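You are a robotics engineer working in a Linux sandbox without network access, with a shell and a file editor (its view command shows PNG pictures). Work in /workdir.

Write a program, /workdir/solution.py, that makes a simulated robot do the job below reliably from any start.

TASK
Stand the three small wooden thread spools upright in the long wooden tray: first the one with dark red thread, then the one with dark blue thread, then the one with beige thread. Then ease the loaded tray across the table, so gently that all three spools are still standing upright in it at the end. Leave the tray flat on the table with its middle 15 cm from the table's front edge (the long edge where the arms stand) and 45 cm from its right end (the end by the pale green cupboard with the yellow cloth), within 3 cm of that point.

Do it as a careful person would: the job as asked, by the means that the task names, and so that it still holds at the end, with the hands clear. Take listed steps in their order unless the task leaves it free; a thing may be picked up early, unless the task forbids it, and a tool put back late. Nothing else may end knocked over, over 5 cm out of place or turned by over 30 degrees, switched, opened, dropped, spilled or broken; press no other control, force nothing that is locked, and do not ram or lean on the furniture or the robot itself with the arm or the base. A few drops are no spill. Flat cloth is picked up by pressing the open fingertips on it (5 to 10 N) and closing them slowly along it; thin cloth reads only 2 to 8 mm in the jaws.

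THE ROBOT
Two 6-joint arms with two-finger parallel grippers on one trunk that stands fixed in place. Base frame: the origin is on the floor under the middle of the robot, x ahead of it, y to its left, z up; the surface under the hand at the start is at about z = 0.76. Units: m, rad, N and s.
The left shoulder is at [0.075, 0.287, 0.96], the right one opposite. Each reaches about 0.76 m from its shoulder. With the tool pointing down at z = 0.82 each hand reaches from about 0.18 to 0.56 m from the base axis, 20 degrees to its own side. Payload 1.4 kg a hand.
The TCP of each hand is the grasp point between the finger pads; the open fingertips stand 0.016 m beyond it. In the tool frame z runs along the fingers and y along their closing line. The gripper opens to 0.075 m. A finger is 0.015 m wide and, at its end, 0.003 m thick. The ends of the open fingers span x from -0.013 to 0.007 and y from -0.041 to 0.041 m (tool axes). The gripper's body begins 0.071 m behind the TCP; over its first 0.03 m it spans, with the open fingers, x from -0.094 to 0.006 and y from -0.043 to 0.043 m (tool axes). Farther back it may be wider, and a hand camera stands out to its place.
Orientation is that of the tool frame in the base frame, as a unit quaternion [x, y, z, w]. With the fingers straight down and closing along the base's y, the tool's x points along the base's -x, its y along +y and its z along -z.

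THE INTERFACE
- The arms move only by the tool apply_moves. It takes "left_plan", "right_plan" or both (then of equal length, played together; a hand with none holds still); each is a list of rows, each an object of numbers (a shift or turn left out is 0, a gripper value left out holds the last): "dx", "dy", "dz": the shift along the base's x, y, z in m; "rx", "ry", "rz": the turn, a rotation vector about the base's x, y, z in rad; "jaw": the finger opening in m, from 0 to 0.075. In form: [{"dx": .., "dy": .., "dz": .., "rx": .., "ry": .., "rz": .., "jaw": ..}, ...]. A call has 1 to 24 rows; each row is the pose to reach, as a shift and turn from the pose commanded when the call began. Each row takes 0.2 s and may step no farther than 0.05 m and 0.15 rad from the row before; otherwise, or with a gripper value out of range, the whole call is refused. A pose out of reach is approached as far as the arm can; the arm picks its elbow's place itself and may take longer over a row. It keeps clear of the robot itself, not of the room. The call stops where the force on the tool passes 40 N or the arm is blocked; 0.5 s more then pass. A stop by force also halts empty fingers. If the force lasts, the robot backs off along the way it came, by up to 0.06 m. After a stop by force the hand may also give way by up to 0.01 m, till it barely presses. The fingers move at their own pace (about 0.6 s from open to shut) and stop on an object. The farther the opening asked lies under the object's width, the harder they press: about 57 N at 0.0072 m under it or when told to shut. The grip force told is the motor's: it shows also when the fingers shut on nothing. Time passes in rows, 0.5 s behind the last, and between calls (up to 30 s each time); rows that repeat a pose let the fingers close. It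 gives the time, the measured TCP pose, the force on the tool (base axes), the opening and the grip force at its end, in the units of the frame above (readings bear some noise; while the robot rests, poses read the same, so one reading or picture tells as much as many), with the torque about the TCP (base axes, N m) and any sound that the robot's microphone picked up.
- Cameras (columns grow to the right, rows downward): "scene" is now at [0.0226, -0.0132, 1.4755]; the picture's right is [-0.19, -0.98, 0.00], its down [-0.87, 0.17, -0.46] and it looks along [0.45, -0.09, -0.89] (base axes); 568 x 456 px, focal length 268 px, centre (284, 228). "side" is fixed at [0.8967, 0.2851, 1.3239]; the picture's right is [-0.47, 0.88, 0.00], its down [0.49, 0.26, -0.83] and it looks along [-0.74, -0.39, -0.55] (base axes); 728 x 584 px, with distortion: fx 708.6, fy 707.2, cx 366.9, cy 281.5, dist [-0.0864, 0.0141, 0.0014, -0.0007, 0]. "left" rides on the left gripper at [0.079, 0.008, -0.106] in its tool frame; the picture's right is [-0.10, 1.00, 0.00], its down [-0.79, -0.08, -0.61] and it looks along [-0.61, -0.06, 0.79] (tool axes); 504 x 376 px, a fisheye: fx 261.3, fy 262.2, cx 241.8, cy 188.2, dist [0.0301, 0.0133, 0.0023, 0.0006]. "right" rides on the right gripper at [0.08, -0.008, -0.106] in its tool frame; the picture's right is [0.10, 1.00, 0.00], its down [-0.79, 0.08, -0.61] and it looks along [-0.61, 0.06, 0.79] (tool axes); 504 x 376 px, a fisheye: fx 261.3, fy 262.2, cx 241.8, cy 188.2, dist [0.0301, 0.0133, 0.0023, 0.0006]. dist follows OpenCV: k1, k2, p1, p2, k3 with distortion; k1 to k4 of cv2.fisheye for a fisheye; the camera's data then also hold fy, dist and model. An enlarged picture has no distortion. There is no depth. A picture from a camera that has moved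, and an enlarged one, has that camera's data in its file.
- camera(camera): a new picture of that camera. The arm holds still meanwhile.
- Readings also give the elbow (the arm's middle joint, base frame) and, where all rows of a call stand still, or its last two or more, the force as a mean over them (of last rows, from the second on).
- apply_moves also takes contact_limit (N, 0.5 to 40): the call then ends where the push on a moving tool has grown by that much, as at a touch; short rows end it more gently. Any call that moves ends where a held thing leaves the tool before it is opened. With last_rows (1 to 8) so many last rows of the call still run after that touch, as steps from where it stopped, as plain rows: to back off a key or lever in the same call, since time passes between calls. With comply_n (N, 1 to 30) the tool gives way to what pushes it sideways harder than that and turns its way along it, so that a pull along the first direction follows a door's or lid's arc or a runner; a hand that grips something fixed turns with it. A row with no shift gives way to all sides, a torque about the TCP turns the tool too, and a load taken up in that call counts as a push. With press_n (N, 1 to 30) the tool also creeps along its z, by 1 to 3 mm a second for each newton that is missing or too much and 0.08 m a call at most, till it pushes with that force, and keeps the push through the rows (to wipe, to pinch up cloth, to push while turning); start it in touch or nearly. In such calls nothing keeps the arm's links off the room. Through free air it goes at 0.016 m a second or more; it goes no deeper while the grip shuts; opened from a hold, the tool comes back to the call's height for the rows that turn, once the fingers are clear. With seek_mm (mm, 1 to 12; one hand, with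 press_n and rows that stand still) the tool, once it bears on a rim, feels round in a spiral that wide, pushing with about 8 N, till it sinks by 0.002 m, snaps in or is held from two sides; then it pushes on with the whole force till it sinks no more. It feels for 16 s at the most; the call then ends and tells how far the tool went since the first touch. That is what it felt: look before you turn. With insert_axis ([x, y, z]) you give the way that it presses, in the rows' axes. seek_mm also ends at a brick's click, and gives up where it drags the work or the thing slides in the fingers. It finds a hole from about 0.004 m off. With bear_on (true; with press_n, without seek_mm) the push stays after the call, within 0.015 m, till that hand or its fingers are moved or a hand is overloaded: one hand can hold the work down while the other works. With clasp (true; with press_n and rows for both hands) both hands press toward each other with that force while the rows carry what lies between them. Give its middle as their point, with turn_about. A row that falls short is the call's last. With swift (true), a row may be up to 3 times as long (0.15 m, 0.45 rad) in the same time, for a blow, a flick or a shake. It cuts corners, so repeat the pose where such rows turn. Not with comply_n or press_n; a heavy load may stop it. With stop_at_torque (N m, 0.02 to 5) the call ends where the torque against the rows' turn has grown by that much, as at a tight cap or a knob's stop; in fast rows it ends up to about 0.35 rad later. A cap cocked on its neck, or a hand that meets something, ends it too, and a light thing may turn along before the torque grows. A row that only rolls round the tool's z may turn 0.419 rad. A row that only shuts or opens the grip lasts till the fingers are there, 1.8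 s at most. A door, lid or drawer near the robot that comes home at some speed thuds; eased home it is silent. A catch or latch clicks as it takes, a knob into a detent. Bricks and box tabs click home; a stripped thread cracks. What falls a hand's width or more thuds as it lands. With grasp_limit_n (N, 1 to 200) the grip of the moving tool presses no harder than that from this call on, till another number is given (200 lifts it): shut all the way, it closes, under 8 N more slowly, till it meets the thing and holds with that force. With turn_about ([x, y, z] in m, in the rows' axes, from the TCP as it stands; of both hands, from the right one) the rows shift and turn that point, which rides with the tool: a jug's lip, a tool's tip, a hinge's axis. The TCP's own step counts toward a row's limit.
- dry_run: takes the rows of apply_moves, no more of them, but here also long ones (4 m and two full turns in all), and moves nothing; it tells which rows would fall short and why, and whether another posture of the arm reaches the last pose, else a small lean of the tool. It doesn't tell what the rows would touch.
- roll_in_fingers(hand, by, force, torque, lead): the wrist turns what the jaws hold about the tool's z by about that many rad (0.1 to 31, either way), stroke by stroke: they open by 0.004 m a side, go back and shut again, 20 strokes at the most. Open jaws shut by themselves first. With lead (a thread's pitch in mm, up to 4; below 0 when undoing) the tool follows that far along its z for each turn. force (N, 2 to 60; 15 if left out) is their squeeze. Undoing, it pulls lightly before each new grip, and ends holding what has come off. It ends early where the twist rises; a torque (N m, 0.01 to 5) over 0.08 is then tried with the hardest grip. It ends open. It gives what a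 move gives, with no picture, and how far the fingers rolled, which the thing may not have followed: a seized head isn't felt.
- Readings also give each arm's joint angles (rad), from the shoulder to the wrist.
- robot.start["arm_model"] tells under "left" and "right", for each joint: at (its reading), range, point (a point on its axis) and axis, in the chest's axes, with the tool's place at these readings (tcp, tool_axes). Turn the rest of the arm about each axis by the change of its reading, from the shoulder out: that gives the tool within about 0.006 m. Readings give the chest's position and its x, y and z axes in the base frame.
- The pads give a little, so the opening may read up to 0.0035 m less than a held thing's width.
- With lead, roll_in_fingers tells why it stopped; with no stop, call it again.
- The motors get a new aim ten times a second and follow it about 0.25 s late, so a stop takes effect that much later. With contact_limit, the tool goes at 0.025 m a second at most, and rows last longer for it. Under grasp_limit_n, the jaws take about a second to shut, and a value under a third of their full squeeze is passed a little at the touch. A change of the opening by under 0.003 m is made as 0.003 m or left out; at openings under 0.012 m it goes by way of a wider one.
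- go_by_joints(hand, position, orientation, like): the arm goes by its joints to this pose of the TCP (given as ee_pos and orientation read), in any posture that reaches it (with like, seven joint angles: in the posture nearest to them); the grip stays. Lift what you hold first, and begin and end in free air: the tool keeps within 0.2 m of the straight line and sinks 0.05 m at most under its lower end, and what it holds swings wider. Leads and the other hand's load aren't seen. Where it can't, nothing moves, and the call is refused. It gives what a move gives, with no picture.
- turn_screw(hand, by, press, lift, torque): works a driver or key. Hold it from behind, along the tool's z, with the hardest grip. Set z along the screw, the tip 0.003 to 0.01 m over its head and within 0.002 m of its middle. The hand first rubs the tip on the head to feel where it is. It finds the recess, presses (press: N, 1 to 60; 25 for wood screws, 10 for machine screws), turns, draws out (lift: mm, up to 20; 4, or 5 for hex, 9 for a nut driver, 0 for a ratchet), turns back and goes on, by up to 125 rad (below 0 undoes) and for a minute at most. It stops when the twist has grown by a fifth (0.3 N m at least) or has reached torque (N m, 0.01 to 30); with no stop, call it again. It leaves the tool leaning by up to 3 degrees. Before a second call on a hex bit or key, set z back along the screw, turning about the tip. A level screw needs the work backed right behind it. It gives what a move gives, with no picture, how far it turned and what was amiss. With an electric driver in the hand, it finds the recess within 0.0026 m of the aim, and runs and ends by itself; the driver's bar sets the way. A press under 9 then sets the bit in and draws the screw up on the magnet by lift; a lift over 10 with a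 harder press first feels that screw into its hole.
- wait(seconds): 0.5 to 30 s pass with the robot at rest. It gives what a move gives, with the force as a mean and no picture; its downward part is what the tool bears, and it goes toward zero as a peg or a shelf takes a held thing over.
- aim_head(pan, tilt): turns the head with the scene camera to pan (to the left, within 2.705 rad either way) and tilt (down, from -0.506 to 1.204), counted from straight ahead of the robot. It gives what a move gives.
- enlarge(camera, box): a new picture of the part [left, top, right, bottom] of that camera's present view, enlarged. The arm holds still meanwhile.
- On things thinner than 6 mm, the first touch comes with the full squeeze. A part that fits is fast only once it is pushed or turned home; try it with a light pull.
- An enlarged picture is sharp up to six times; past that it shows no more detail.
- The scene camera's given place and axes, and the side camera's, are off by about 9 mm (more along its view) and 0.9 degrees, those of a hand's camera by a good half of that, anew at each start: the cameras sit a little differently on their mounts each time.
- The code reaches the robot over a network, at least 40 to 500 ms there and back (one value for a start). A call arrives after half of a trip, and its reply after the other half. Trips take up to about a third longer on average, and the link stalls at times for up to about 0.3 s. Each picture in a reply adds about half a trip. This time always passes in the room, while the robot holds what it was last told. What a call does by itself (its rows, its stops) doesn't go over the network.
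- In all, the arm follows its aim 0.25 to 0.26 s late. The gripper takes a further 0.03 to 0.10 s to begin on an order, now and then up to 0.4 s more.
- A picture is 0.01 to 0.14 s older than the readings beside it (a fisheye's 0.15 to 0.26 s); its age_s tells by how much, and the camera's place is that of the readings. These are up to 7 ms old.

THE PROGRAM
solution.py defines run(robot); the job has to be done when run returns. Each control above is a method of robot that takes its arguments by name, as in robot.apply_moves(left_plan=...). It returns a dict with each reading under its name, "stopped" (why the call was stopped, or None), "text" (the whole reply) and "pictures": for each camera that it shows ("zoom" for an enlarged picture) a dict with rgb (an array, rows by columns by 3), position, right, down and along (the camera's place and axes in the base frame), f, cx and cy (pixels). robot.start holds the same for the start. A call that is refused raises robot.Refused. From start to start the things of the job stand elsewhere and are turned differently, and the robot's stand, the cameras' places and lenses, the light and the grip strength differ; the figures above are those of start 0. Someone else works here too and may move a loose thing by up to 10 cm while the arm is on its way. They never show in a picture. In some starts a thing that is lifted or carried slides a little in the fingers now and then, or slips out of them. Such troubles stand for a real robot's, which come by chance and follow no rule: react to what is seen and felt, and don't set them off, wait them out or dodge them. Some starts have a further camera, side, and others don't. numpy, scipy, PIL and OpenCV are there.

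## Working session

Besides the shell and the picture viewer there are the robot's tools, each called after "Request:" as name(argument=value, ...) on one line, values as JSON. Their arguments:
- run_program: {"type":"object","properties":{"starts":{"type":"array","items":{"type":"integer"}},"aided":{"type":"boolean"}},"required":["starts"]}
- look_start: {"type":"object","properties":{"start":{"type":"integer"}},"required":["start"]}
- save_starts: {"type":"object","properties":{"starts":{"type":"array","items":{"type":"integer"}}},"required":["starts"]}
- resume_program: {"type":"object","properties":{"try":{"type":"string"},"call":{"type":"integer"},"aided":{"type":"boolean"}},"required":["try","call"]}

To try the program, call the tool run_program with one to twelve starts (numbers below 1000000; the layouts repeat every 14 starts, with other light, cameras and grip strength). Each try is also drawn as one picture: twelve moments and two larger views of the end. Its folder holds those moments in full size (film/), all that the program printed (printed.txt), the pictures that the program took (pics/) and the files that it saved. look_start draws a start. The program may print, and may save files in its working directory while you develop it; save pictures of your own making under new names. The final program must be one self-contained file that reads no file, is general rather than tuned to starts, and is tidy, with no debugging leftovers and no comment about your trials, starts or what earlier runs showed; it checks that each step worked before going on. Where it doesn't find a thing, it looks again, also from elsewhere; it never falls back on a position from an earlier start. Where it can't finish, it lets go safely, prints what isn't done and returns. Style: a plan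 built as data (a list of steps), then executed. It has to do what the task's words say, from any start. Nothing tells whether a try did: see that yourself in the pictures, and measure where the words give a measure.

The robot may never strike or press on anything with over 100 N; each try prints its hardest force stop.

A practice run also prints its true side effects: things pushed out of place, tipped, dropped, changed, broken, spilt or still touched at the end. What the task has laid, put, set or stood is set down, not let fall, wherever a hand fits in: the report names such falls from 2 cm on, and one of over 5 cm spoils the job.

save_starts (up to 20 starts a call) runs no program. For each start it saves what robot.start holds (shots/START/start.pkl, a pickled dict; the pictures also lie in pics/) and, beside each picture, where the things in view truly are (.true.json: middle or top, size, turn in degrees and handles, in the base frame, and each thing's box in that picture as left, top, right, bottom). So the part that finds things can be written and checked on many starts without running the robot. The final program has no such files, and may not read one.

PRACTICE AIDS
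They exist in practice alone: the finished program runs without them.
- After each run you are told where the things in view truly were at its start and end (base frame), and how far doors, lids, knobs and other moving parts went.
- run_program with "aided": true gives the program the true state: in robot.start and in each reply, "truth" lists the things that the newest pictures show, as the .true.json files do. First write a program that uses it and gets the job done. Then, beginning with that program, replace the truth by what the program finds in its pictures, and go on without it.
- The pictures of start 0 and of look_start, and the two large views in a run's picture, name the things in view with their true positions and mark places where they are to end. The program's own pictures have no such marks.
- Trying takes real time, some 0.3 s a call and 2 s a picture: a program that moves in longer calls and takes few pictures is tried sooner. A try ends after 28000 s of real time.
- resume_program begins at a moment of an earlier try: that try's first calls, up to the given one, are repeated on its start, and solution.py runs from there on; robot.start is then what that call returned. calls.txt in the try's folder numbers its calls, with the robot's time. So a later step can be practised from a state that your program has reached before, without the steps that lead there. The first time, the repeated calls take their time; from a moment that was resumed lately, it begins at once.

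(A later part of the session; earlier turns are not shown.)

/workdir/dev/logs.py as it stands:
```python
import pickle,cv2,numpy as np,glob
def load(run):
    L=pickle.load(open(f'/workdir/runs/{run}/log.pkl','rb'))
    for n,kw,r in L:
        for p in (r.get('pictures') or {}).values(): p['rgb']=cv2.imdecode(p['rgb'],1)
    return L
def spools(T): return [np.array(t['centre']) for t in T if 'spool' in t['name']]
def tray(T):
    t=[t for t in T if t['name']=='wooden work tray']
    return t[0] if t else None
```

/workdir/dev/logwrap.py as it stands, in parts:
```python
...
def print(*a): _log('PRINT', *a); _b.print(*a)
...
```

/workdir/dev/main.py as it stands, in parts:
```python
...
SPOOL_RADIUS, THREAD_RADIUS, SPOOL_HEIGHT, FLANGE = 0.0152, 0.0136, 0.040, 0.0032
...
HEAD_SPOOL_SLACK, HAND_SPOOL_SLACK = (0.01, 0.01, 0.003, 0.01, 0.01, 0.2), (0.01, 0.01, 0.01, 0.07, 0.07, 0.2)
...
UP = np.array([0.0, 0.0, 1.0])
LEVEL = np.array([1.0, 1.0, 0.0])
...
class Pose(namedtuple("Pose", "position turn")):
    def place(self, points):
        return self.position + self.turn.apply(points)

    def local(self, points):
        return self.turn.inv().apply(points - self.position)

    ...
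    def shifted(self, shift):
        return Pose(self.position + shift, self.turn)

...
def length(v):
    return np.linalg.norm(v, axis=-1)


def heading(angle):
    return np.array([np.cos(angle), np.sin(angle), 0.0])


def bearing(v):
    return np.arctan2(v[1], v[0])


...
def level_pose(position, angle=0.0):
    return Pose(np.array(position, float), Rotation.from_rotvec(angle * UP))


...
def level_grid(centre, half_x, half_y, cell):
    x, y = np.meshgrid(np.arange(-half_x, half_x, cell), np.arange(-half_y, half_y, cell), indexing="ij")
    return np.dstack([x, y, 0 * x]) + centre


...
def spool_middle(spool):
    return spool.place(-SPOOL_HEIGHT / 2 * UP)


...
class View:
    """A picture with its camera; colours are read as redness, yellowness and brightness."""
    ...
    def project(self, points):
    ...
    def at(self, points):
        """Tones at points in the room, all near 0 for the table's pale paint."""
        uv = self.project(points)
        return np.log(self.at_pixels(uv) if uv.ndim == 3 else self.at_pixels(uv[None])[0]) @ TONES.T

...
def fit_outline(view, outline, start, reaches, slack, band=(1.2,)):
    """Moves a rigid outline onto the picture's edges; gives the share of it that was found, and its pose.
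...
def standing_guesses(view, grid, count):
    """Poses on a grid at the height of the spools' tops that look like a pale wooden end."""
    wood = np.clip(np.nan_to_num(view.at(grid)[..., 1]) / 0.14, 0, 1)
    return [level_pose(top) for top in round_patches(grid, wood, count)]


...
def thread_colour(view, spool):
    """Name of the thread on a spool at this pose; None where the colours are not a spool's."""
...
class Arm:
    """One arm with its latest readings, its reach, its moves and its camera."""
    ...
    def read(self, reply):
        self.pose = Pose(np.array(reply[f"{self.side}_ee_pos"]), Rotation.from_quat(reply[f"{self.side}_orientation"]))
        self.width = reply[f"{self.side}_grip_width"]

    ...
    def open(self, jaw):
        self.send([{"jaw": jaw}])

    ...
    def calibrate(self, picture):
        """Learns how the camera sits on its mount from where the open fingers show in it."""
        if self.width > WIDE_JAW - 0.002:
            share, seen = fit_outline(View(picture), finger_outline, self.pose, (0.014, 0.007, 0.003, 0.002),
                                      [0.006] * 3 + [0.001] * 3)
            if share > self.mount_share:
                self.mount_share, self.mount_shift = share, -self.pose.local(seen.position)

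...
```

Request:
run_program(starts=[1,2,3,5,7,8,9,11], aided=true)

```text
start 1: the program ran to its end; ended at 144 s after 116 calls; force stops 0; side effects: none; picture: runs/015_start1/film.png
truly, at the start (base frame, m): wooden thread spool middle [0.409, 0.246, 0.78], turned 172.0 degrees; work tray top [0.547, 0.036, 0.764], turned -90.0 degrees; wooden thread spool middle [0.415, 0.131, 0.78], turned 51.0 degrees; wooden thread spool middle [0.388, -0.044, 0.78], turned 125.0 degrees; wooden work tray middle [0.547, 0.036, 0.767], turned -90.0 degrees; craft table front strip top [0.45, 0.25, 0.76], turned -90.0 degrees; ochre-inked charm middle [0.661, 0.247, 0.764], turned -52.0 degrees; navy backing disc middle [0.662, 0.109, 0.761], turned -90.0 degrees; flat glue brush middle [0.658, -0.085, 0.764], turned 73.0 degrees; ink-stained scrap paper middle [0.703, 0.165, 0.76], its own corners [[0.63, 0.248, 0.76], [0.629, 0.082, 0.763], [0.775, 0.082, 0.76], [0.776, 0.247, 0.763]], 100% lying open
truly, at the end (base frame, m): wooden thread spool middle [0.554, 0.109, 0.784], turned 162.0 degrees; work tray top [0.547, 0.036, 0.764], turned -90.0 degrees; wooden thread spool middle [0.552, 0.027, 0.784], turned 47.0 degrees; wooden thread spool middle [0.552, -0.038, 0.784], turned 117.0 degrees; wooden work tray middle [0.547, 0.036, 0.767], turned -90.0 degrees; craft table front strip top [0.45, 0.25, 0.76], turned -90.0 degrees
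truly, parts that move: punch drawer slides from 0 (shut) to 135 (open) mm: 0 at the start, 0 to 0 on the way, 0 at the end; heat tool switch slides from 0 (shut) to 10 (open) mm: 0 at the start, 0 to 0 on the way, 0 at the end
Done: the spools stand in the tray, and the tray is in its place.

start 2: the program ran to its end; ended at 305 s after 206 calls; force stops 0; side effects: thread tipped; picture: runs/015_start2/film.png
truly, at the start (base frame, m): wooden thread spool middle [0.323, 0.188, 0.78], turned 76.0 degrees; work tray top [0.436, 0.096, 0.764], turned -90.0 degrees; wooden thread spool middle [0.319, 0.072, 0.78], turned -39.0 degrees; wooden thread spool middle [0.401, -0.132, 0.78], turned -91.0 degrees; wooden work tray middle [0.436, 0.096, 0.767], turned -90.0 degrees; craft table front strip top [0.4, 0.3, 0.76], turned -90.0 degrees; ochre-inked charm middle [0.611, 0.297, 0.764], turned -52.0 degrees; navy backing disc middle [0.612, 0.16, 0.761], turned -90.0 degrees; ink-stained scrap paper middle [0.653, 0.215, 0.76], its own corners [[0.58, 0.298, 0.76], [0.579, 0.132, 0.763], [0.725, 0.132, 0.76], [0.726, 0.298, 0.763]], 100% lying open; flat glue brush middle [0.608, -0.035, 0.764], turned 73.0 degrees
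truly, at the end (base frame, m): wooden thread spool middle [0.437, 0.172, 0.784], turned 123.0 degrees; work tray top [0.437, 0.096, 0.764], turned -90.0 degrees; wooden thread spool middle [0.437, 0.082, 0.784], turned 132.0 degrees; wooden thread spool middle [0.437, 0.027, 0.784], turned -56.0 degrees; wooden work tray middle [0.437, 0.096, 0.767], turned -90.0 degrees; craft table front strip top [0.4, 0.3, 0.76], turned -90.0 degrees
truly, parts that move: heat tool switch slides from 0 (shut) to 10 (open) mm: 0 at the start, 0 to 0 on the way, 0 at the end
Stand(thread='dark red', slot=0.075): the spool is not where it was; looking again
Stand(thread='dark blue', slot=0.0): the spool is not between the fingers; looking again
Stand(thread='dark blue', slot=0.0): the spool is not where it was; looking again
TOPPLE dark blue 0.0 -1.3
Stand(thread='dark blue', slot=0.0): toppled on purpose; looking again
Done: the spools stand in the tray, and the tray is in its place.

start 3: the program ran to its end; ended at 183 s after 124 calls; force stops 0; side effects: none; picture: runs/015_start3/film.png
truly, at the start (base frame, m): wooden thread spool middle [0.387, 0.186, 0.78], turned -170.0 degrees; work tray top [0.549, 0.027, 0.764], turned -90.0 degrees; wooden thread spool middle [0.395, 0.071, 0.78], turned -143.0 degrees; wooden thread spool middle [0.336, -0.149, 0.78], turned 81.0 degrees; wooden work tray middle [0.549, 0.027, 0.767], turned -90.0 degrees; craft table front strip top [0.45, 0.25, 0.76], turned -90.0 degrees; flat glue brush middle [0.658, -0.085, 0.764], turned 73.0 degrees; navy backing disc middle [0.662, 0.11, 0.761], turned -90.0 degrees; ochre-inked charm middle [0.661, 0.247, 0.764], turned -52.0 degrees; ink-stained scrap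 paper middle [0.703, 0.165, 0.76], its own corners [[0.63, 0.248, 0.76], [0.629, 0.082, 0.763], [0.775, 0.082, 0.76], [0.776, 0.248, 0.763]], 100% lying open; felt-faced presser middle [0.73, -0.135, 0.792], turned -90.0 degrees
truly, at the end (base frame, m): wooden thread spool middle [0.554, 0.1, 0.784], turned -173.0 degrees; work tray top [0.549, 0.027, 0.764], turned -90.0 degrees; wooden thread spool middle [0.552, 0.031, 0.784], turned -155.0 degrees; wooden thread spool middle [0.56, -0.045, 0.784], turned 79.0 degrees; wooden work tray middle [0.549, 0.027, 0.767], turned -90.0 degrees; craft table front strip top [0.45, 0.25, 0.76], turned -90.0 degrees
truly, parts that move: heat tool switch slides from 0 (shut) to 10 (open) mm: 0 at the start, 0 to 0 on the way, 0 at the end
Done: the spools stand in the tray, and the tray is in its place.

start 5: the program ran to its end; ended at 200 s after 131 calls; force stops 0; side effects: none; picture: runs/015_start5/film.png
truly, at the start (base frame, m): wooden thread spool middle [0.302, 0.109, 0.78], turned 1.0 degrees; work tray top [0.483, 0.059, 0.764], turned -90.0 degrees; wooden thread spool middle [0.352, -0.021, 0.78], turned 16.0 degrees; wooden thread spool middle [0.381, -0.152, 0.78], turned 156.0 degrees; wooden work tray middle [0.483, 0.059, 0.767], turned -90.0 degrees; craft table front strip top [0.4, 0.25, 0.76], turned -90.0 degrees; navy backing disc middle [0.612, 0.109, 0.761], turned -90.0 degrees; ochre-inked charm middle [0.611, 0.247, 0.764], turned -52.0 degrees; ink-stained scrap paper middle [0.653, 0.165, 0.76], its own corners [[0.58, 0.248, 0.76], [0.579, 0.082, 0.763], [0.725, 0.082, 0.76], [0.726, 0.248, 0.763]], 100% lying open; flat glue brush middle [0.608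, -0.085, 0.764], turned 73.0 degrees; heat tool switch middle [0.63, -0.355, 0.814], slid to 0.0 (shut 0.0, open 0.01); craft heat tool middle [0.63, -0.331, 0.786], turned -90.0 degrees; felt-faced presser middle [0.68, -0.135, 0.792], turned -90.0 degrees
truly, at the end (base frame, m): wooden thread spool middle [0.493, 0.132, 0.784], turned 20.0 degrees; work tray top [0.483, 0.059, 0.764], turned -90.0 degrees; wooden thread spool middle [0.488, 0.057, 0.784], turned 58.0 degrees; wooden thread spool middle [0.482, -0.013, 0.784], turned -171.0 degrees; wooden work tray middle [0.483, 0.059, 0.767], turned -90.0 degrees; craft table front strip top [0.4, 0.25, 0.76], turned -90.0 degrees
truly, parts that move: heat tool switch slides from 0 (shut) to 10 (open) mm: 0 at the start, 0 to 0 on the way, 0 at the end
Stand(thread='dark blue', slot=0.0): the spool is not between the fingers; looking again
Done: the spools stand in the tray, and the tray is in its place.

start 7: the program ran to its end; ended at 265 s after 166 calls; force stops 0; side effects: thread tipped; picture: runs/015_start7/film.png
truly, at the start (base frame, m): wooden thread spool middle [0.317, 0.289, 0.78], turned 35.0 degrees; work tray top [0.495, 0.135, 0.764], turned -90.0 degrees; wooden thread spool middle [0.328, 0.16, 0.78], turned 24.0 degrees; wooden thread spool middle [0.299, 0.016, 0.78], turned 128.0 degrees; wooden work tray middle [0.495, 0.135, 0.767], turned -90.0 degrees; craft table front strip top [0.4, 0.3, 0.76], turned -90.0 degrees; flat glue brush middle [0.608, -0.035, 0.764], turned 73.0 degrees; ochre-inked charm middle [0.611, 0.297, 0.764], turned -52.0 degrees; navy backing disc middle [0.612, 0.159, 0.761], turned -90.0 degrees; ink-stained scrap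 paper middle [0.653, 0.215, 0.76], its own corners [[0.58, 0.298, 0.76], [0.58, 0.132, 0.763], [0.725, 0.132, 0.76], [0.726, 0.298, 0.763]], 100% lying open; felt-faced presser middle [0.68, -0.085, 0.792], turned -90.0 degrees
truly, at the end (base frame, m): wooden thread spool middle [0.498, 0.21, 0.784], turned 30.0 degrees; work tray top [0.495, 0.135, 0.764], turned -90.0 degrees; wooden thread spool middle [0.493, 0.14, 0.78], turned 146.0 degrees; wooden thread spool middle [0.299, 0.016, 0.78], turned 128.0 degrees; wooden work tray middle [0.495, 0.135, 0.767], turned -90.0 degrees; craft table front strip top [0.4, 0.3, 0.76], turned -90.0 degrees
TOPPLE dark blue 1.0 1.3
Stand(thread='dark blue', slot=0.0): toppled on purpose; looking again
Stand(thread='dark blue', slot=0.0): the spool is not where it was; looking again
Stand(thread='dark blue', slot=0.0): the spool is not where it was; looking again
Stand(thread='dark blue', slot=0.0): the spool is not where it was; looking again
Stand(thread='dark blue', slot=0.0): the spool is not where it was; looking again
Not done: [Stand(thread='dark blue', slot=0.0), Stand(thread='beige', slot=-0.075)]

start 8: the program ran to its end; ended at 193 s after 137 calls; force stops 0; side effects: none; picture: runs/015_start8/film.png
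truly, at the start (base frame, m): wooden thread spool middle [0.297, 0.216, 0.78], turned -106.0 degrees; work tray top [0.474, 0.08, 0.764], turned -90.0 degrees; wooden thread spool middle [0.372, 0.107, 0.78], turned 70.0 degrees; wooden thread spool middle [0.337, 0.044, 0.78], turned -137.0 degrees; wooden work tray middle [0.474, 0.08, 0.767], turned -90.0 degrees; craft table front strip top [0.4, 0.25, 0.76], turned -90.0 degrees; ochre-inked charm middle [0.611, 0.247, 0.764], turned -52.0 degrees; navy backing disc middle [0.612, 0.109, 0.761], turned -90.0 degrees; ink-stained scrap paper middle [0.653, 0.165, 0.76], its own corners [[0.58, 0.248, 0.76], [0.579, 0.082, 0.763], [0.725, 0.082, 0.76], [0.726, 0.248, 0.763]], 100% lying open; finished flower charm middle [0.693, 0.321, 0.764], turned -62.0 degrees; flat glue brush middle [0.608, -0.085, 0.764], turned 73.0 degrees
truly, at the end (base frame, m): wooden thread spool middle [0.479, 0.156, 0.784], turned -96.0 degrees; work tray top [0.474, 0.08, 0.764], turned -90.0 degrees; wooden thread spool middle [0.479, 0.081, 0.784], turned 71.0 degrees; wooden thread spool middle [0.474, 0.01, 0.784], turned -136.0 degrees; wooden work tray middle [0.474, 0.08, 0.767], turned -90.0 degrees; craft table front strip top [0.4, 0.25, 0.76], turned -90.0 degrees
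Stand(thread='dark red', slot=0.075): the spool is not where it was; looking again
Stand(thread='beige', slot=-0.075): the spool is not between the fingers; looking again
Done: the spools stand in the tray, and the tray is in its place.

start 9: the program ran to its end; ended at 168 s after 120 calls; force stops 0; side effects: none; picture: runs/015_start9/film.png
truly, at the start (base frame, m): wooden thread spool middle [0.322, 0.127, 0.78], turned 20.0 degrees; work tray top [0.508, -0.05, 0.764], turned -90.0 degrees; wooden thread spool middle [0.34, 0.002, 0.78], turned 10.0 degrees; wooden thread spool middle [0.312, -0.182, 0.78], turned 158.0 degrees; wooden work tray middle [0.508, -0.05, 0.767], turned -90.0 degrees; craft table front strip top [0.4, 0.2, 0.76], turned -90.0 degrees; flat glue brush middle [0.608, -0.135, 0.764], turned 73.0 degrees; felt-faced presser middle [0.68, -0.185, 0.792], turned -90.0 degrees; craft heat tool middle [0.63, -0.381, 0.786], turned -90.0 degrees; navy backing disc middle [0.612, 0.059, 0.761], turned -90.0 degrees; lid middle [0.725, -0.105, 0.83], turned -90.0 degrees; ochre-inked charm middle [0.611, 0.197, 0.764], turned -52.0 degrees; rose pendant middle [0.719, -0.27, 0.761], turned -82.0 degrees; decoupage glue jar middle [0.725, -0.105, 0.796], turned -90.0 degrees
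truly, at the end (base frame, m): wooden thread spool middle [0.514, 0.034, 0.784], turned -4.0 degrees; work tray top [0.508, -0.05, 0.764], turned -90.0 degrees; wooden thread spool middle [0.51, -0.049, 0.784], turned -11.0 degrees; wooden thread spool middle [0.514, -0.129, 0.784], turned 116.0 degrees; wooden work tray middle [0.508, -0.05, 0.767], turned -90.0 degrees; craft table front strip top [0.4, 0.2, 0.76], turned -90.0 degrees
truly, parts that move: heat tool switch slides from 0 (shut) to 10 (open) mm: 0 at the start, 0 to 0 on the way, 0 at the end
Done: the spools stand in the tray, and the tray is in its place.

start 11: the program ran to its end; ended at 239 s after 179 calls; force stops 0; side effects: thread tipped; picture: runs/015_start11/film.png
truly, at the start (base frame, m): wooden thread spool middle [0.443, 0.229, 0.78], turned -118.0 degrees; work tray top [0.542, 0.081, 0.764], turned -90.0 degrees; wooden thread spool middle [0.401, 0.038, 0.78], turned 106.0 degrees; wooden thread spool middle [0.384, -0.032, 0.78], turned -95.0 degrees; wooden work tray middle [0.542, 0.081, 0.767], turned -90.0 degrees; craft table front strip top [0.5, 0.25, 0.76], turned -90.0 degrees; flat glue brush middle [0.708, -0.085, 0.764], turned 73.0 degrees
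truly, at the end (base frame, m): wooden thread spool middle [0.544, 0.157, 0.784], turned -121.0 degrees; work tray top [0.542, 0.081, 0.764], turned -90.0 degrees; wooden thread spool middle [0.541, 0.082, 0.784], turned 145.0 degrees; wooden thread spool middle [0.544, 0.014, 0.784], turned -98.0 degrees; wooden work tray middle [0.542, 0.081, 0.767], turned -90.0 degrees; craft table front strip top [0.5, 0.25, 0.76], turned -90.0 degrees
truly, parts that move: heat tool switch slides from 0 (shut) to 10 (open) mm: 0 at the start, 0 to 0 on the way, 0 at the end
TOPPLE dark blue 0.3 -1.3
Stand(thread='dark blue', slot=0.0): toppled on purpose; looking again
Done: the spools stand in the tray, and the tray is in its place.
```

```bash
cd /workdir/runs; for s in 2 5 8; do echo == $s; for n in $(grep -n "PRINT Stand.*\(between\|where it\)" 015_start$s/out.txt | cut -d: -f1); do head -$n 015_start$s/out.txt | grep -v calibrate | tail -4 | cut -c1-150; done; done; echo == 7;  n=$(grep -n "toppled on" 015_start7/out.txt | head -1 | cut -d: -f1); tail -n +$n 015_start7/out.txt | grep -B3 "where it was" | grep -v calibr | cut -c1-150 | head -12;  grep -h -B1 WAY 015_start7/out.txt | tail -8 | cut -c1-150
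```

```text
== 2
10 20.9 l d[ -8.4   5.4 -23.3] at[313.8 192.7 824.3] err[ 0.1  0.1 -0.1] F[ 0.4 -0.3  1.3] w75.0 
11 left truth [303 116 780] [319  72 780] [ 401 -132  780] [436  96 767]
    find_spools {'beige': '[318  79 796]/[0 4 0]', 'dark red': '[301 122 797]/[0 5 0]'} [1.0, 1.0, 0.9, 0.89, 0.85]
PRINT Stand(thread='dark red', slot=0.075): the spool is not where it was; looking again
66 98.0 r d[  1.1  -0.9 -21.8] at[319.4  66.9 779.2] err[-0.8  0.2  0.5] F[-1.5 -0.9  2.8] w62.0 
67 right truth [437 171 784] [319  72 780] [ 401 -132  780] [436  96 767]
    find_spools {} [1.0, 0.99, 0.99, 0.87, 0.83]
PRINT Stand(thread='dark blue', slot=0.0): the spool is not between the fingers; looking again
78 120.4 l d[ 154.7 -451.1 -114.5] at[327.3  68.5 874.8] err[ 1.7 -0.   3.7] F[-3.6  2.6  0.4] w74.7 
79 left truth [437 171 784] [319  72 780] [ 401 -132  780] [436  96 767]
    find_spools {'dark red': '[404 178 797]/[-2  1  0]'} [0.8, 0.77, 0.76, 0.66, 0.63]
PRINT Stand(thread='dark blue', slot=0.0): the spool is not where it was; looking again
== 5
50 79.4 r d[ -0.9  -1.8 -21.5] at[346.1 -14.6 789.6] err[-1.2 -0.1 -0.1] F[-1.9 -1.3  3.9] w62.1 
51 right truth [493 132 784] [352 -21 780] [ 381 -152  780] [483  59 767]
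    find_spools {} [0.82, 0.78, 0.73, 0.71, 0.69]
PRINT Stand(thread='dark blue', slot=0.0): the spool is not between the fingers; looking again
== 8
10 19.7 l d[  5.   -7.2 -23.7] at[304.2 215.8 830. ] err[ 0.2 -0.2 -0.1] F[1.7 0.1 1.7] w74.9 
11 left truth [333 175 780] [372 107 780] [337  44 780] [474  80 767]
    find_spools {'dark blue': '[368 101 802]/[ 3 -1  0]', 'dark red': '[333 172 802]/[ 1 -3  0]'} [0.98, 0.98, 0.91, 0.86, 0.85]
PRINT Stand(thread='dark red', slot=0.075): the spool is not where it was; looking again
93 132.4 r d[ -0.1  -2.6 -20.8] at[338.8  54.  798. ] err[ 0.5 -0.2  0.5] F[-0.1  0.9  1.9] w61.9 
94 right truth [478 156 784] [480  80 784] [337  44 780] [474  80 767]
    find_spools {} [0.93, 0.92, 0.92, 0.3, 0.29]
PRINT Stand(thread='beige', slot=-0.075): the spool is not between the fingers; looking again
== 7
93 left truth [498 210 784] [493 140 780] [299  16 780] [495 135 767]
    find_spools {'dark blue': '[497 207 801]/[4 1 0]'} [0.98, 0.97, 0.94, 0.92, 0.78]
PRINT Stand(thread='dark blue', slot=0.0): the spool is not where it was; looking again
--
112 left truth [498 210 784] [493 140 780] [299  16 780] [495 135 767]
    find_spools {'dark blue': '[496 206 802]/[5 0 0]'} [1.0, 0.95, 0.95, 0.74, 0.73]
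PRINT Stand(thread='dark blue', slot=0.0): the spool is not where it was; looking again
--
131 left truth [498 210 784] [493 140 780] [299  16 780] [495 135 767]
    find_spools {'dark blue': '[497 206 804]/[4 1 0]'} [0.99, 0.97, 0.79, 0.71, 0.59]
PRINT Stand(thread='dark blue', slot=0.0): the spool is not where it was; looking again
--
    find_spools {'dark blue': '[515 144 775]/[-46  81  46]'} [0.87, 0.84, 0.83, 0.83, 0.8]
WAY left [  59.  -30. -180.] [494 109 775]/[ 91  52 -91] None
--
    find_spools {'dark blue': '[516 142 776]/[-43  82  43]'} [1.0, 0.82, 0.81, 0.81, 0.8]
WAY left [  55.  -22. -180.] [494 109 776]/[ 94  49 -94] None
--
    find_spools {'dark blue': '[517 142 776]/[-43  82  43]'} [1.0, 0.86, 0.85, 0.85, 0.84]
WAY left [  55.  -22. -180.] [494 109 776]/[ 94  49 -94] None
```

```bash
cd /workdir/dev; cat > t25.py <<'EOF'
import sys,os; sys.path.insert(0,'.')
os.environ['OMP_NUM_THREADS']='1'; os.environ['OPENBLAS_NUM_THREADS']='1'
from logs import *
from main import *
from multiprocessing import Pool
def work(run):
    cv2.setNumThreads(1)
    L=load(run); out=[]
    class R: start=L[0][2]
    arms={s:Arm(R,s) for s in ('left','right')}
    last=L[0][2]
    for i,(n,kw,r) in enumerate(L):
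        if n=='apply_moves': last=r
        if n!='camera' or kw['camera']=='scene' or not r.get('truth'): continue
        arm=arms[kw['camera']]; arm.read(last); pic=r['pictures'][arm.side]; arm.calibrate(pic)
        v=View(pic,arm.pose.turn.apply(arm.mount_shift)); T=r['truth']; S=spools(T)
        if len(S)!=3: continue
        for k,c in enumerate(S):
            if c[2]>0.786 or c[2]<0.7795 or length((c-arm.pose.position)*LEVEL)>0.11: continue
            if c[2]<0.782 and tray(T) and abs(c[0]-tray(T)['centre'][0])<0.05 and abs(c[1]-tray(T)['centre'][1])<0.13: continue
            g=[level_pose(c+0.02*UP)]+standing_guesses(v,level_grid(c+0.02*UP,0.04,0.04,0.0015),2)
            starts=[x.shifted(d*heading(bearing(v.origin-x.position))) for x in g for d in (0,0.005,-0.005)]
            s,p=max((fit_outline(v,spool_outline,x,(0.003,0.003,0.002,0.001),HAND_SPOOL_SLACK) for x in starts),key=first)
            face=v.at(p.place([r*heading(a) for r in (0.005,0.011) for a in np.arange(0,6.28,0.5)]))
            eye=p.local(v.origin); shown=min(FLANGE+0.003+0.0025*max(eye[2],0)/(length(eye*LEVEL)+1e-6),0.028)
            t=v.at(p.place([THREAD_RADIUS*heading(bearing(eye)+a)-z*UP for a in np.linspace(-0.6,0.6,5) for z in np.linspace(shown,0.032,5)]))
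            out.append(dict(run=run,i=i,k=k,s=s,d=length((c-arm.pose.position)*LEVEL),h=arm.pose.position[2],err=p.position-c-0.02*UP,name=thread_colour(v,p),face=np.median(face,0),fs=face.std(0),t=np.nanmedian(t,0),white=v.white,uv=v.project(spool_middle(p)),eye=eye))
    return out
if __name__=='__main__':
    runs=[os.path.basename(r) for pat in sys.argv[1:] for r in sorted(glob.glob('/workdir/runs/'+pat+'_*'))]
    with Pool(2) as P: R=sum(P.map(work,runs),[])
    pickle.dump(R,open('/tmp/t25.pkl','wb'))
EOF
time python3 t25.py 011 012 013 014 015 2>/dev/null; cat > t26.py <<'EOF'
import pickle,numpy as np
R=pickle.load(open('/tmp/t25.pkl','rb')); N=['dark red','dark blue','beige']
np.set_printoptions(precision=2,suppress=True,linewidth=200)
G=[r for r in R if r['s']>0.75]
print(len(R),len(G),'targets',sum(r['d']<0.03 for r in R),'low share targets',[(r['run'],r['i'],round(r['s'],2)) for r in R if r['d']<0.03 and r['s']<0.78])
for r in G:
    if r['name']!=N[r['k']] and np.isfinite(r['t']).all() and np.isfinite(r['face']).all(): print(r['run'],r['i'],r['k'],'%.2f d%.0f h%.0f'%(r['s'],1000*r['d'],1000*r['h']),r['name'],r['face'],r['fs'],r['t'],r['white'].round(),(1000*r['eye']).round())
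for k in range(3):
    A=np.array([np.r_[r['face'],r['fs'],r['t'],r['t']-r['face']] for r in G if r['k']==k]); print(k,len(A)); print(np.nanpercentile(A,[0,2,50,98,100],axis=0))
EOF
python3 t26.py
```

```text
828 761 targets 524 low share targets [('011_start15', 107, np.float64(0.51)), ('011_start18', 140, np.float64(0.48)), ('011_start25', 80, np.float64(0.41)), ('011_start25', 83, np.float64(0.45)), ('011_start25', 87, np.float64(0.56)), ('012_start39', 81, np.float64(0.42)), ('012_start39', 84, np.float64(0.44)), ('012_start39', 89, np.float64(0.44)), ('013_start46', 87, np.float64(0.63)), ('015_start11', 137, np.float64(0.44)), ('015_start11', 141, np.float64(0.41)), ('015_start11', 145, np.float64(0.54)), ('015_start2', 29, np.float64(0.74)), ('015_start2', 67, np.float64(0.6)), ('015_start3', 95, np.float64(0.7)), ('015_start8', 90, np.float64(0.54)), ('015_start8', 94, np.float64(0.58)), ('015_start8', 111, np.float64(0.64))]
011_start15 118 1 0.81 d56 h816 None [ 0.05 -0.02 -1.68] [0.09 0.11 0.28] [ 0.07 -0.02 -2.11] [176. 160. 142.] [ -65. -155.   72.]
011_start19 62 0 0.79 d62 h814 None [ 0.05  0.01 -1.66] [0.03 0.06 0.51] [ 0.74 -0.63 -2.49] [182. 170. 153.] [ -93. -151.   76.]
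011_start20 60 0 0.92 d70 h814 None [ 0.09  0.15 -0.28] [0.02 0.05 0.56] [ 0.79 -0.64 -2.39] [204. 192. 165.] [ -98. -142.   73.]
011_start20 96 1 0.98 d75 h817 dark red [ 0.09  0.14 -0.17] [0.02 0.02 0.06] [ 0.84 -0.62 -2.41] [221. 208. 181.] [-106. -196.   75.]
011_start28 67 0 0.85 d95 h814 None [ 0.06  0.1  -0.84] [0.02 0.06 0.65] [ 0.06  0.03 -1.79] [167. 154. 136.] [-210.   12.   87.]
011_start28 129 2 0.91 d65 h824 None [ 0.09  0.14 -0.65] [0.02 0.05 0.45] [ 0.1  0.2 -1.4] [190. 172. 152.] [-133.  -84.   77.]
012_start29 71 0 0.78 d55 h812 dark blue [ 0.19  0.22 -1.49] [0.03 0.04 0.16] [-0.07 -0.2  -2.33] [184. 161. 133.] [-154. -136.   50.]
012_start30 62 0 0.85 d92 h813 None [ 0.08  0.16 -0.2 ] [0.02 0.06 0.5 ] [ 0.84 -0.77 -2.15] [204. 190. 174.] [ -83. -174.   74.]
012_start32 101 1 0.77 d57 h810 None [ 0.04 -0.06 -1.67] [0.06 0.08 0.34] [ 0.18 -0.07 -1.84] [194. 183. 164.] [-101. -120.   75.]
012_start33 72 0 0.76 d82 h821 None [ 0.1   0.13 -0.34] [0.03 0.05 0.53] [ 0.91 -0.76 -2.24] [153. 140. 117.] [ -92. -170.   93.]
012_start33 128 2 0.93 d55 h832 None [ 0.09  0.14 -0.43] [0.03 0.06 0.59] [ 0.12  0.2  -1.37] [170. 156. 133.] [-175.  -63.   64.]
012_start36 51 2 0.99 d84 h837 None [ 0.06  0.13 -0.09] [0.01 0.02 0.05] [ 0.08  0.14 -0.6 ] [197. 202. 186.] [-61. -12.  82.]
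012_start36 60 2 0.91 d83 h827 None [ 0.06  0.12 -0.06] [0.01 0.01 0.05] [ 0.04  0.1  -0.59] [192. 197. 179.] [-60. -15.  71.]
012_start38 98 2 0.98 d5 h894 None [ 0.1   0.18 -0.26] [0.02 0.01 0.1 ] [ 0.05  0.12 -0.81] [200. 182. 161.] [-107.  -67.  112.]
012_start40 64 0 0.76 d54 h816 None [ 0.09 -0.05 -1.8 ] [0.4  0.36 0.42] [ 0.16 -0.04 -1.49] [165. 147. 122.] [ -95. -132.   66.]
013_start38 88 2 0.91 d3 h784 None [ 0.06  0.01 -0.69] [0.13 0.09 0.35] [ 0.1   0.18 -1.33] [223. 204. 181.] [-111.  -58.   12.]
013_start42 59 0 0.83 d100 h814 dark blue [ 0.06  0.11 -1.49] [0.02 0.05 0.08] [-0.07 -0.16 -1.94] [195. 165. 134.] [-172.   20.   94.]
013_start42 126 2 0.96 d69 h830 None [ 0.06  0.17 -0.22] [0.03 0.07 0.69] [ 0.1   0.18 -1.35] [182. 160. 133.] [-163.  -65.   48.]
013_start45 10 1 0.98 d107 h830 dark red [ 0.07  0.12 -0.15] [0.02 0.02 0.07] [ 0.52 -0.49 -1.69] [217. 209. 198.] [-66. 121.  96.]
013_start45 16 1 0.96 d43 h877 dark red [ 0.06  0.1  -0.07] [0.02 0.02 0.07] [ 0.34 -0.31 -1.4 ] [179. 172. 161.] [-87.  83. 120.]
013_start45 19 1 0.94 d52 h828 dark red [ 0.06  0.12 -0.15] [0.02 0.02 0.07] [ 0.54 -0.5  -1.72] [182. 175. 166.] [-94.  68.  78.]
013_start45 23 1 0.92 d56 h787 dark red [ 0.05  0.11 -0.38] [0.02 0.01 0.12] [ 0.71 -0.63 -1.92] [172. 165. 155.] [-97.  68.  42.]
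013_start45 28 1 0.91 d57 h817 None [ 0.19  0.16 -1.16] [0.05 0.05 0.1 ] [ 0.97 -0.89 -1.96] [178. 172. 162.] [-163.  126.   50.]
013_start46 102 1 0.77 d56 h817 None [-0.07 -0.2  -2.27] [0.11 0.12 0.22] [ 0.08 -0.03 -1.63] [198. 178. 151.] [-108. -143.   71.]
013_start47 120 2 0.81 d58 h826 None [ 0.11  0.13 -0.77] [0.04 0.05 0.47] [ 0.11  0.16 -1.31] [177. 171. 155.] [-133.  -72.   94.]
014_start4 10 0 1.00 d93 h828 None [ 0.15  0.16 -0.67] [0.02 0.02 0.09] [ 0.29 -0.24 -1.21] [169. 152. 130.] [-62. -37. 103.]
014_start6 171 2 0.84 d78 h826 None [ 0.08  0.02 -1.4 ] [0.03 0.06 0.43] [ 0.13  0.15 -1.31] [241. 206. 179.] [-151.  -66.   92.]
015_start1 52 1 0.88 d9 h794 None [ 0.22  0.24 -1.38] [0.04 0.03 0.06] [-0.14 -0.16 -2.21] [184. 169. 149.] [-144.   82.    5.]
015_start1 66 0 0.75 d81 h817 None [ 0.18  0.15 -1.26] [0.16 0.16 0.43] [ 0.81 -0.66 -2.15] [155. 136. 114.] [-141.  -46.   33.]
015_start2 22 1 0.82 d58 h825 beige [ 0.07  0.14 -0.25] [0.02 0.02 0.07] [ 0.09  0.14 -0.33] [151. 139. 125.] [-58. 145.  75.]
015_start2 25 1 0.89 d57 h820 beige [ 0.07  0.14 -0.24] [0.02 0.01 0.06] [ 0.08  0.13 -0.37] [162. 149. 136.] [-59. 149.  76.]
015_start2 35 1 0.89 d55 h806 None [ 0.21  0.24 -1.29] [0.05 0.06 0.07] [ 1.11 -0.86 -2.11] [144. 132. 118.] [-58. 172.  39.]
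015_start2 92 1 0.81 d4 h780 None [ 0.06  0.07 -0.31] [0.02 0.02 0.57] [ 0.23  0.   -1.51] [182. 167. 150.] [-116. -119.    6.]
015_start2 149 0 0.91 d86 h819 None [ 0.02 -0.   -0.12] [0.02 0.01 0.09] [ 0.74 -0.6  -1.97] [201. 183. 163.] [ -96. -175.   34.]
015_start2 151 0 0.94 d97 h815 None [ 0.03 -0.02 -0.29] [0.03 0.02 0.15] [ 0.85 -0.67 -2.06] [195. 179. 160.] [ -98. -194.   17.]
015_start5 51 1 0.96 d9 h790 None [ 0.16  0.18 -1.01] [0.05 0.06 0.29] [-0.12 -0.19 -2.18] [197. 181. 161.] [-94. -90.  14.]
015_start5 69 1 0.87 d15 h793 None [ 0.18  0.22 -1.25] [0.02 0.05 0.06] [-0.16 -0.19 -2.01] [170. 151. 131.] [-109.  125.   11.]
015_start7 44 1 0.97 d20 h875 None [ 0.05  0.13 -0.09] [0.01 0.02 0.06] [-0.11 -0.09 -1.39] [167. 169. 158.] [-99.  55.  94.]
015_start7 55 1 0.92 d4 h789 None [ 0.16  0.19 -0.94] [0.05 0.07 0.29] [-0.17 -0.13 -2.16] [151. 152. 142.] [-107.   71.   12.]
015_start7 93 0 0.99 d92 h873 dark blue [ 0.06  0.18 -0.05] [0.02 0.03 0.07] [ 0.15 -0.2  -0.91] [159. 160. 148.] [ 16. -76. 204.]
015_start7 112 0 0.97 d91 h872 dark blue [ 0.06  0.17 -0.04] [0.02 0.03 0.07] [ 0.15 -0.21 -0.93] [151. 151. 140.] [ 16. -69. 203.]
015_start7 131 0 0.98 d89 h869 dark blue [ 0.05  0.18 -0.07] [0.02 0.02 0.07] [ 0.11 -0.13 -0.8 ] [152. 152. 140.] [ 30. -71. 186.]
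015_start7 150 0 0.99 d87 h871 None [ 0.05  0.19 -0.07] [0.02 0.03 0.07] [ 0.09 -0.12 -0.79] [146. 145. 135.] [ 30. -68. 187.]
015_start8 20 1 0.89 d75 h831 None [ 0.06  0.11 -0.96] [0.02 0.05 0.63] [-0.1  -0.16 -1.62] [191. 170. 146.] [-142.  137.   80.]
015_start8 123 1 0.78 d79 h813 None [ 0.2   0.18 -1.23] [0.04 0.1  0.49] [-0.09 -0.2  -2.14] [186. 166. 143.] [-162.  -25.   39.]
015_start9 69 0 0.76 d84 h813 None [ 0.07  0.16 -0.29] [0.02 0.05 0.59] [ 0.9  -0.79 -2.39] [203. 189. 171.] [-106. -152.   81.]
0 244
[[ 0.02 -0.05 -1.8   0.01  0.01  0.03 -0.07 -0.94 -2.65 -0.26 -1.09 -2.49]
 [ 0.04  0.08 -1.14  0.01  0.01  0.03  0.15 -0.79 -2.45  0.07 -0.94 -2.29]
 [ 0.07  0.14 -0.21  0.02  0.02  0.07  0.5  -0.42 -1.7   0.44 -0.57 -1.32]
 [ 0.13  0.19 -0.02  0.03  0.05  0.51  0.91 -0.19 -1.13  0.84 -0.32 -0.8 ]
 [ 0.19  0.22  0.11  0.4   0.36  0.65  1.09  0.03 -0.79  1.03  0.01  0.31]]
1 240
[[-0.07 -0.2  -2.27  0.01  0.01  0.05 -0.27 -0.89 -2.65 -0.36 -1.1  -2.26]
 [ 0.04  0.09 -1.26  0.01  0.01  0.05 -0.17 -0.49 -2.41 -0.33 -0.61 -2.13]
 [ 0.07  0.14 -0.24  0.02  0.02  0.07 -0.08 -0.13 -1.6  -0.16 -0.28 -1.24]
 [ 0.19  0.19 -0.    0.05  0.07  0.53  0.53 -0.02 -1.21  0.46 -0.06 -0.55]
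 [ 0.22  0.24  0.04  0.11  0.12  0.76  1.11  0.14 -0.33  0.9   0.17  0.64]]
2 277
[[ 0.03  0.01 -1.4   0.01  0.01  0.03 -0.    0.07 -1.53 -0.07 -0.1  -1.32]
 [ 0.04  0.1  -1.02  0.01  0.01  0.04  0.03  0.09 -1.44 -0.07 -0.08 -1.22]
 [ 0.1   0.16 -0.35  0.02  0.02  0.07  0.07  0.14 -0.81 -0.03 -0.02 -0.46]
 [ 0.13  0.18  0.04  0.03  0.05  0.47  0.14  0.2  -0.5   0.05  0.07  0.22]
 [ 0.15  0.19  0.1   0.13  0.09  0.69  0.16  0.21 -0.44  0.07  0.17  0.52]]
real	0m38.116s
user	1m5.461s
sys	0m1.700s
```

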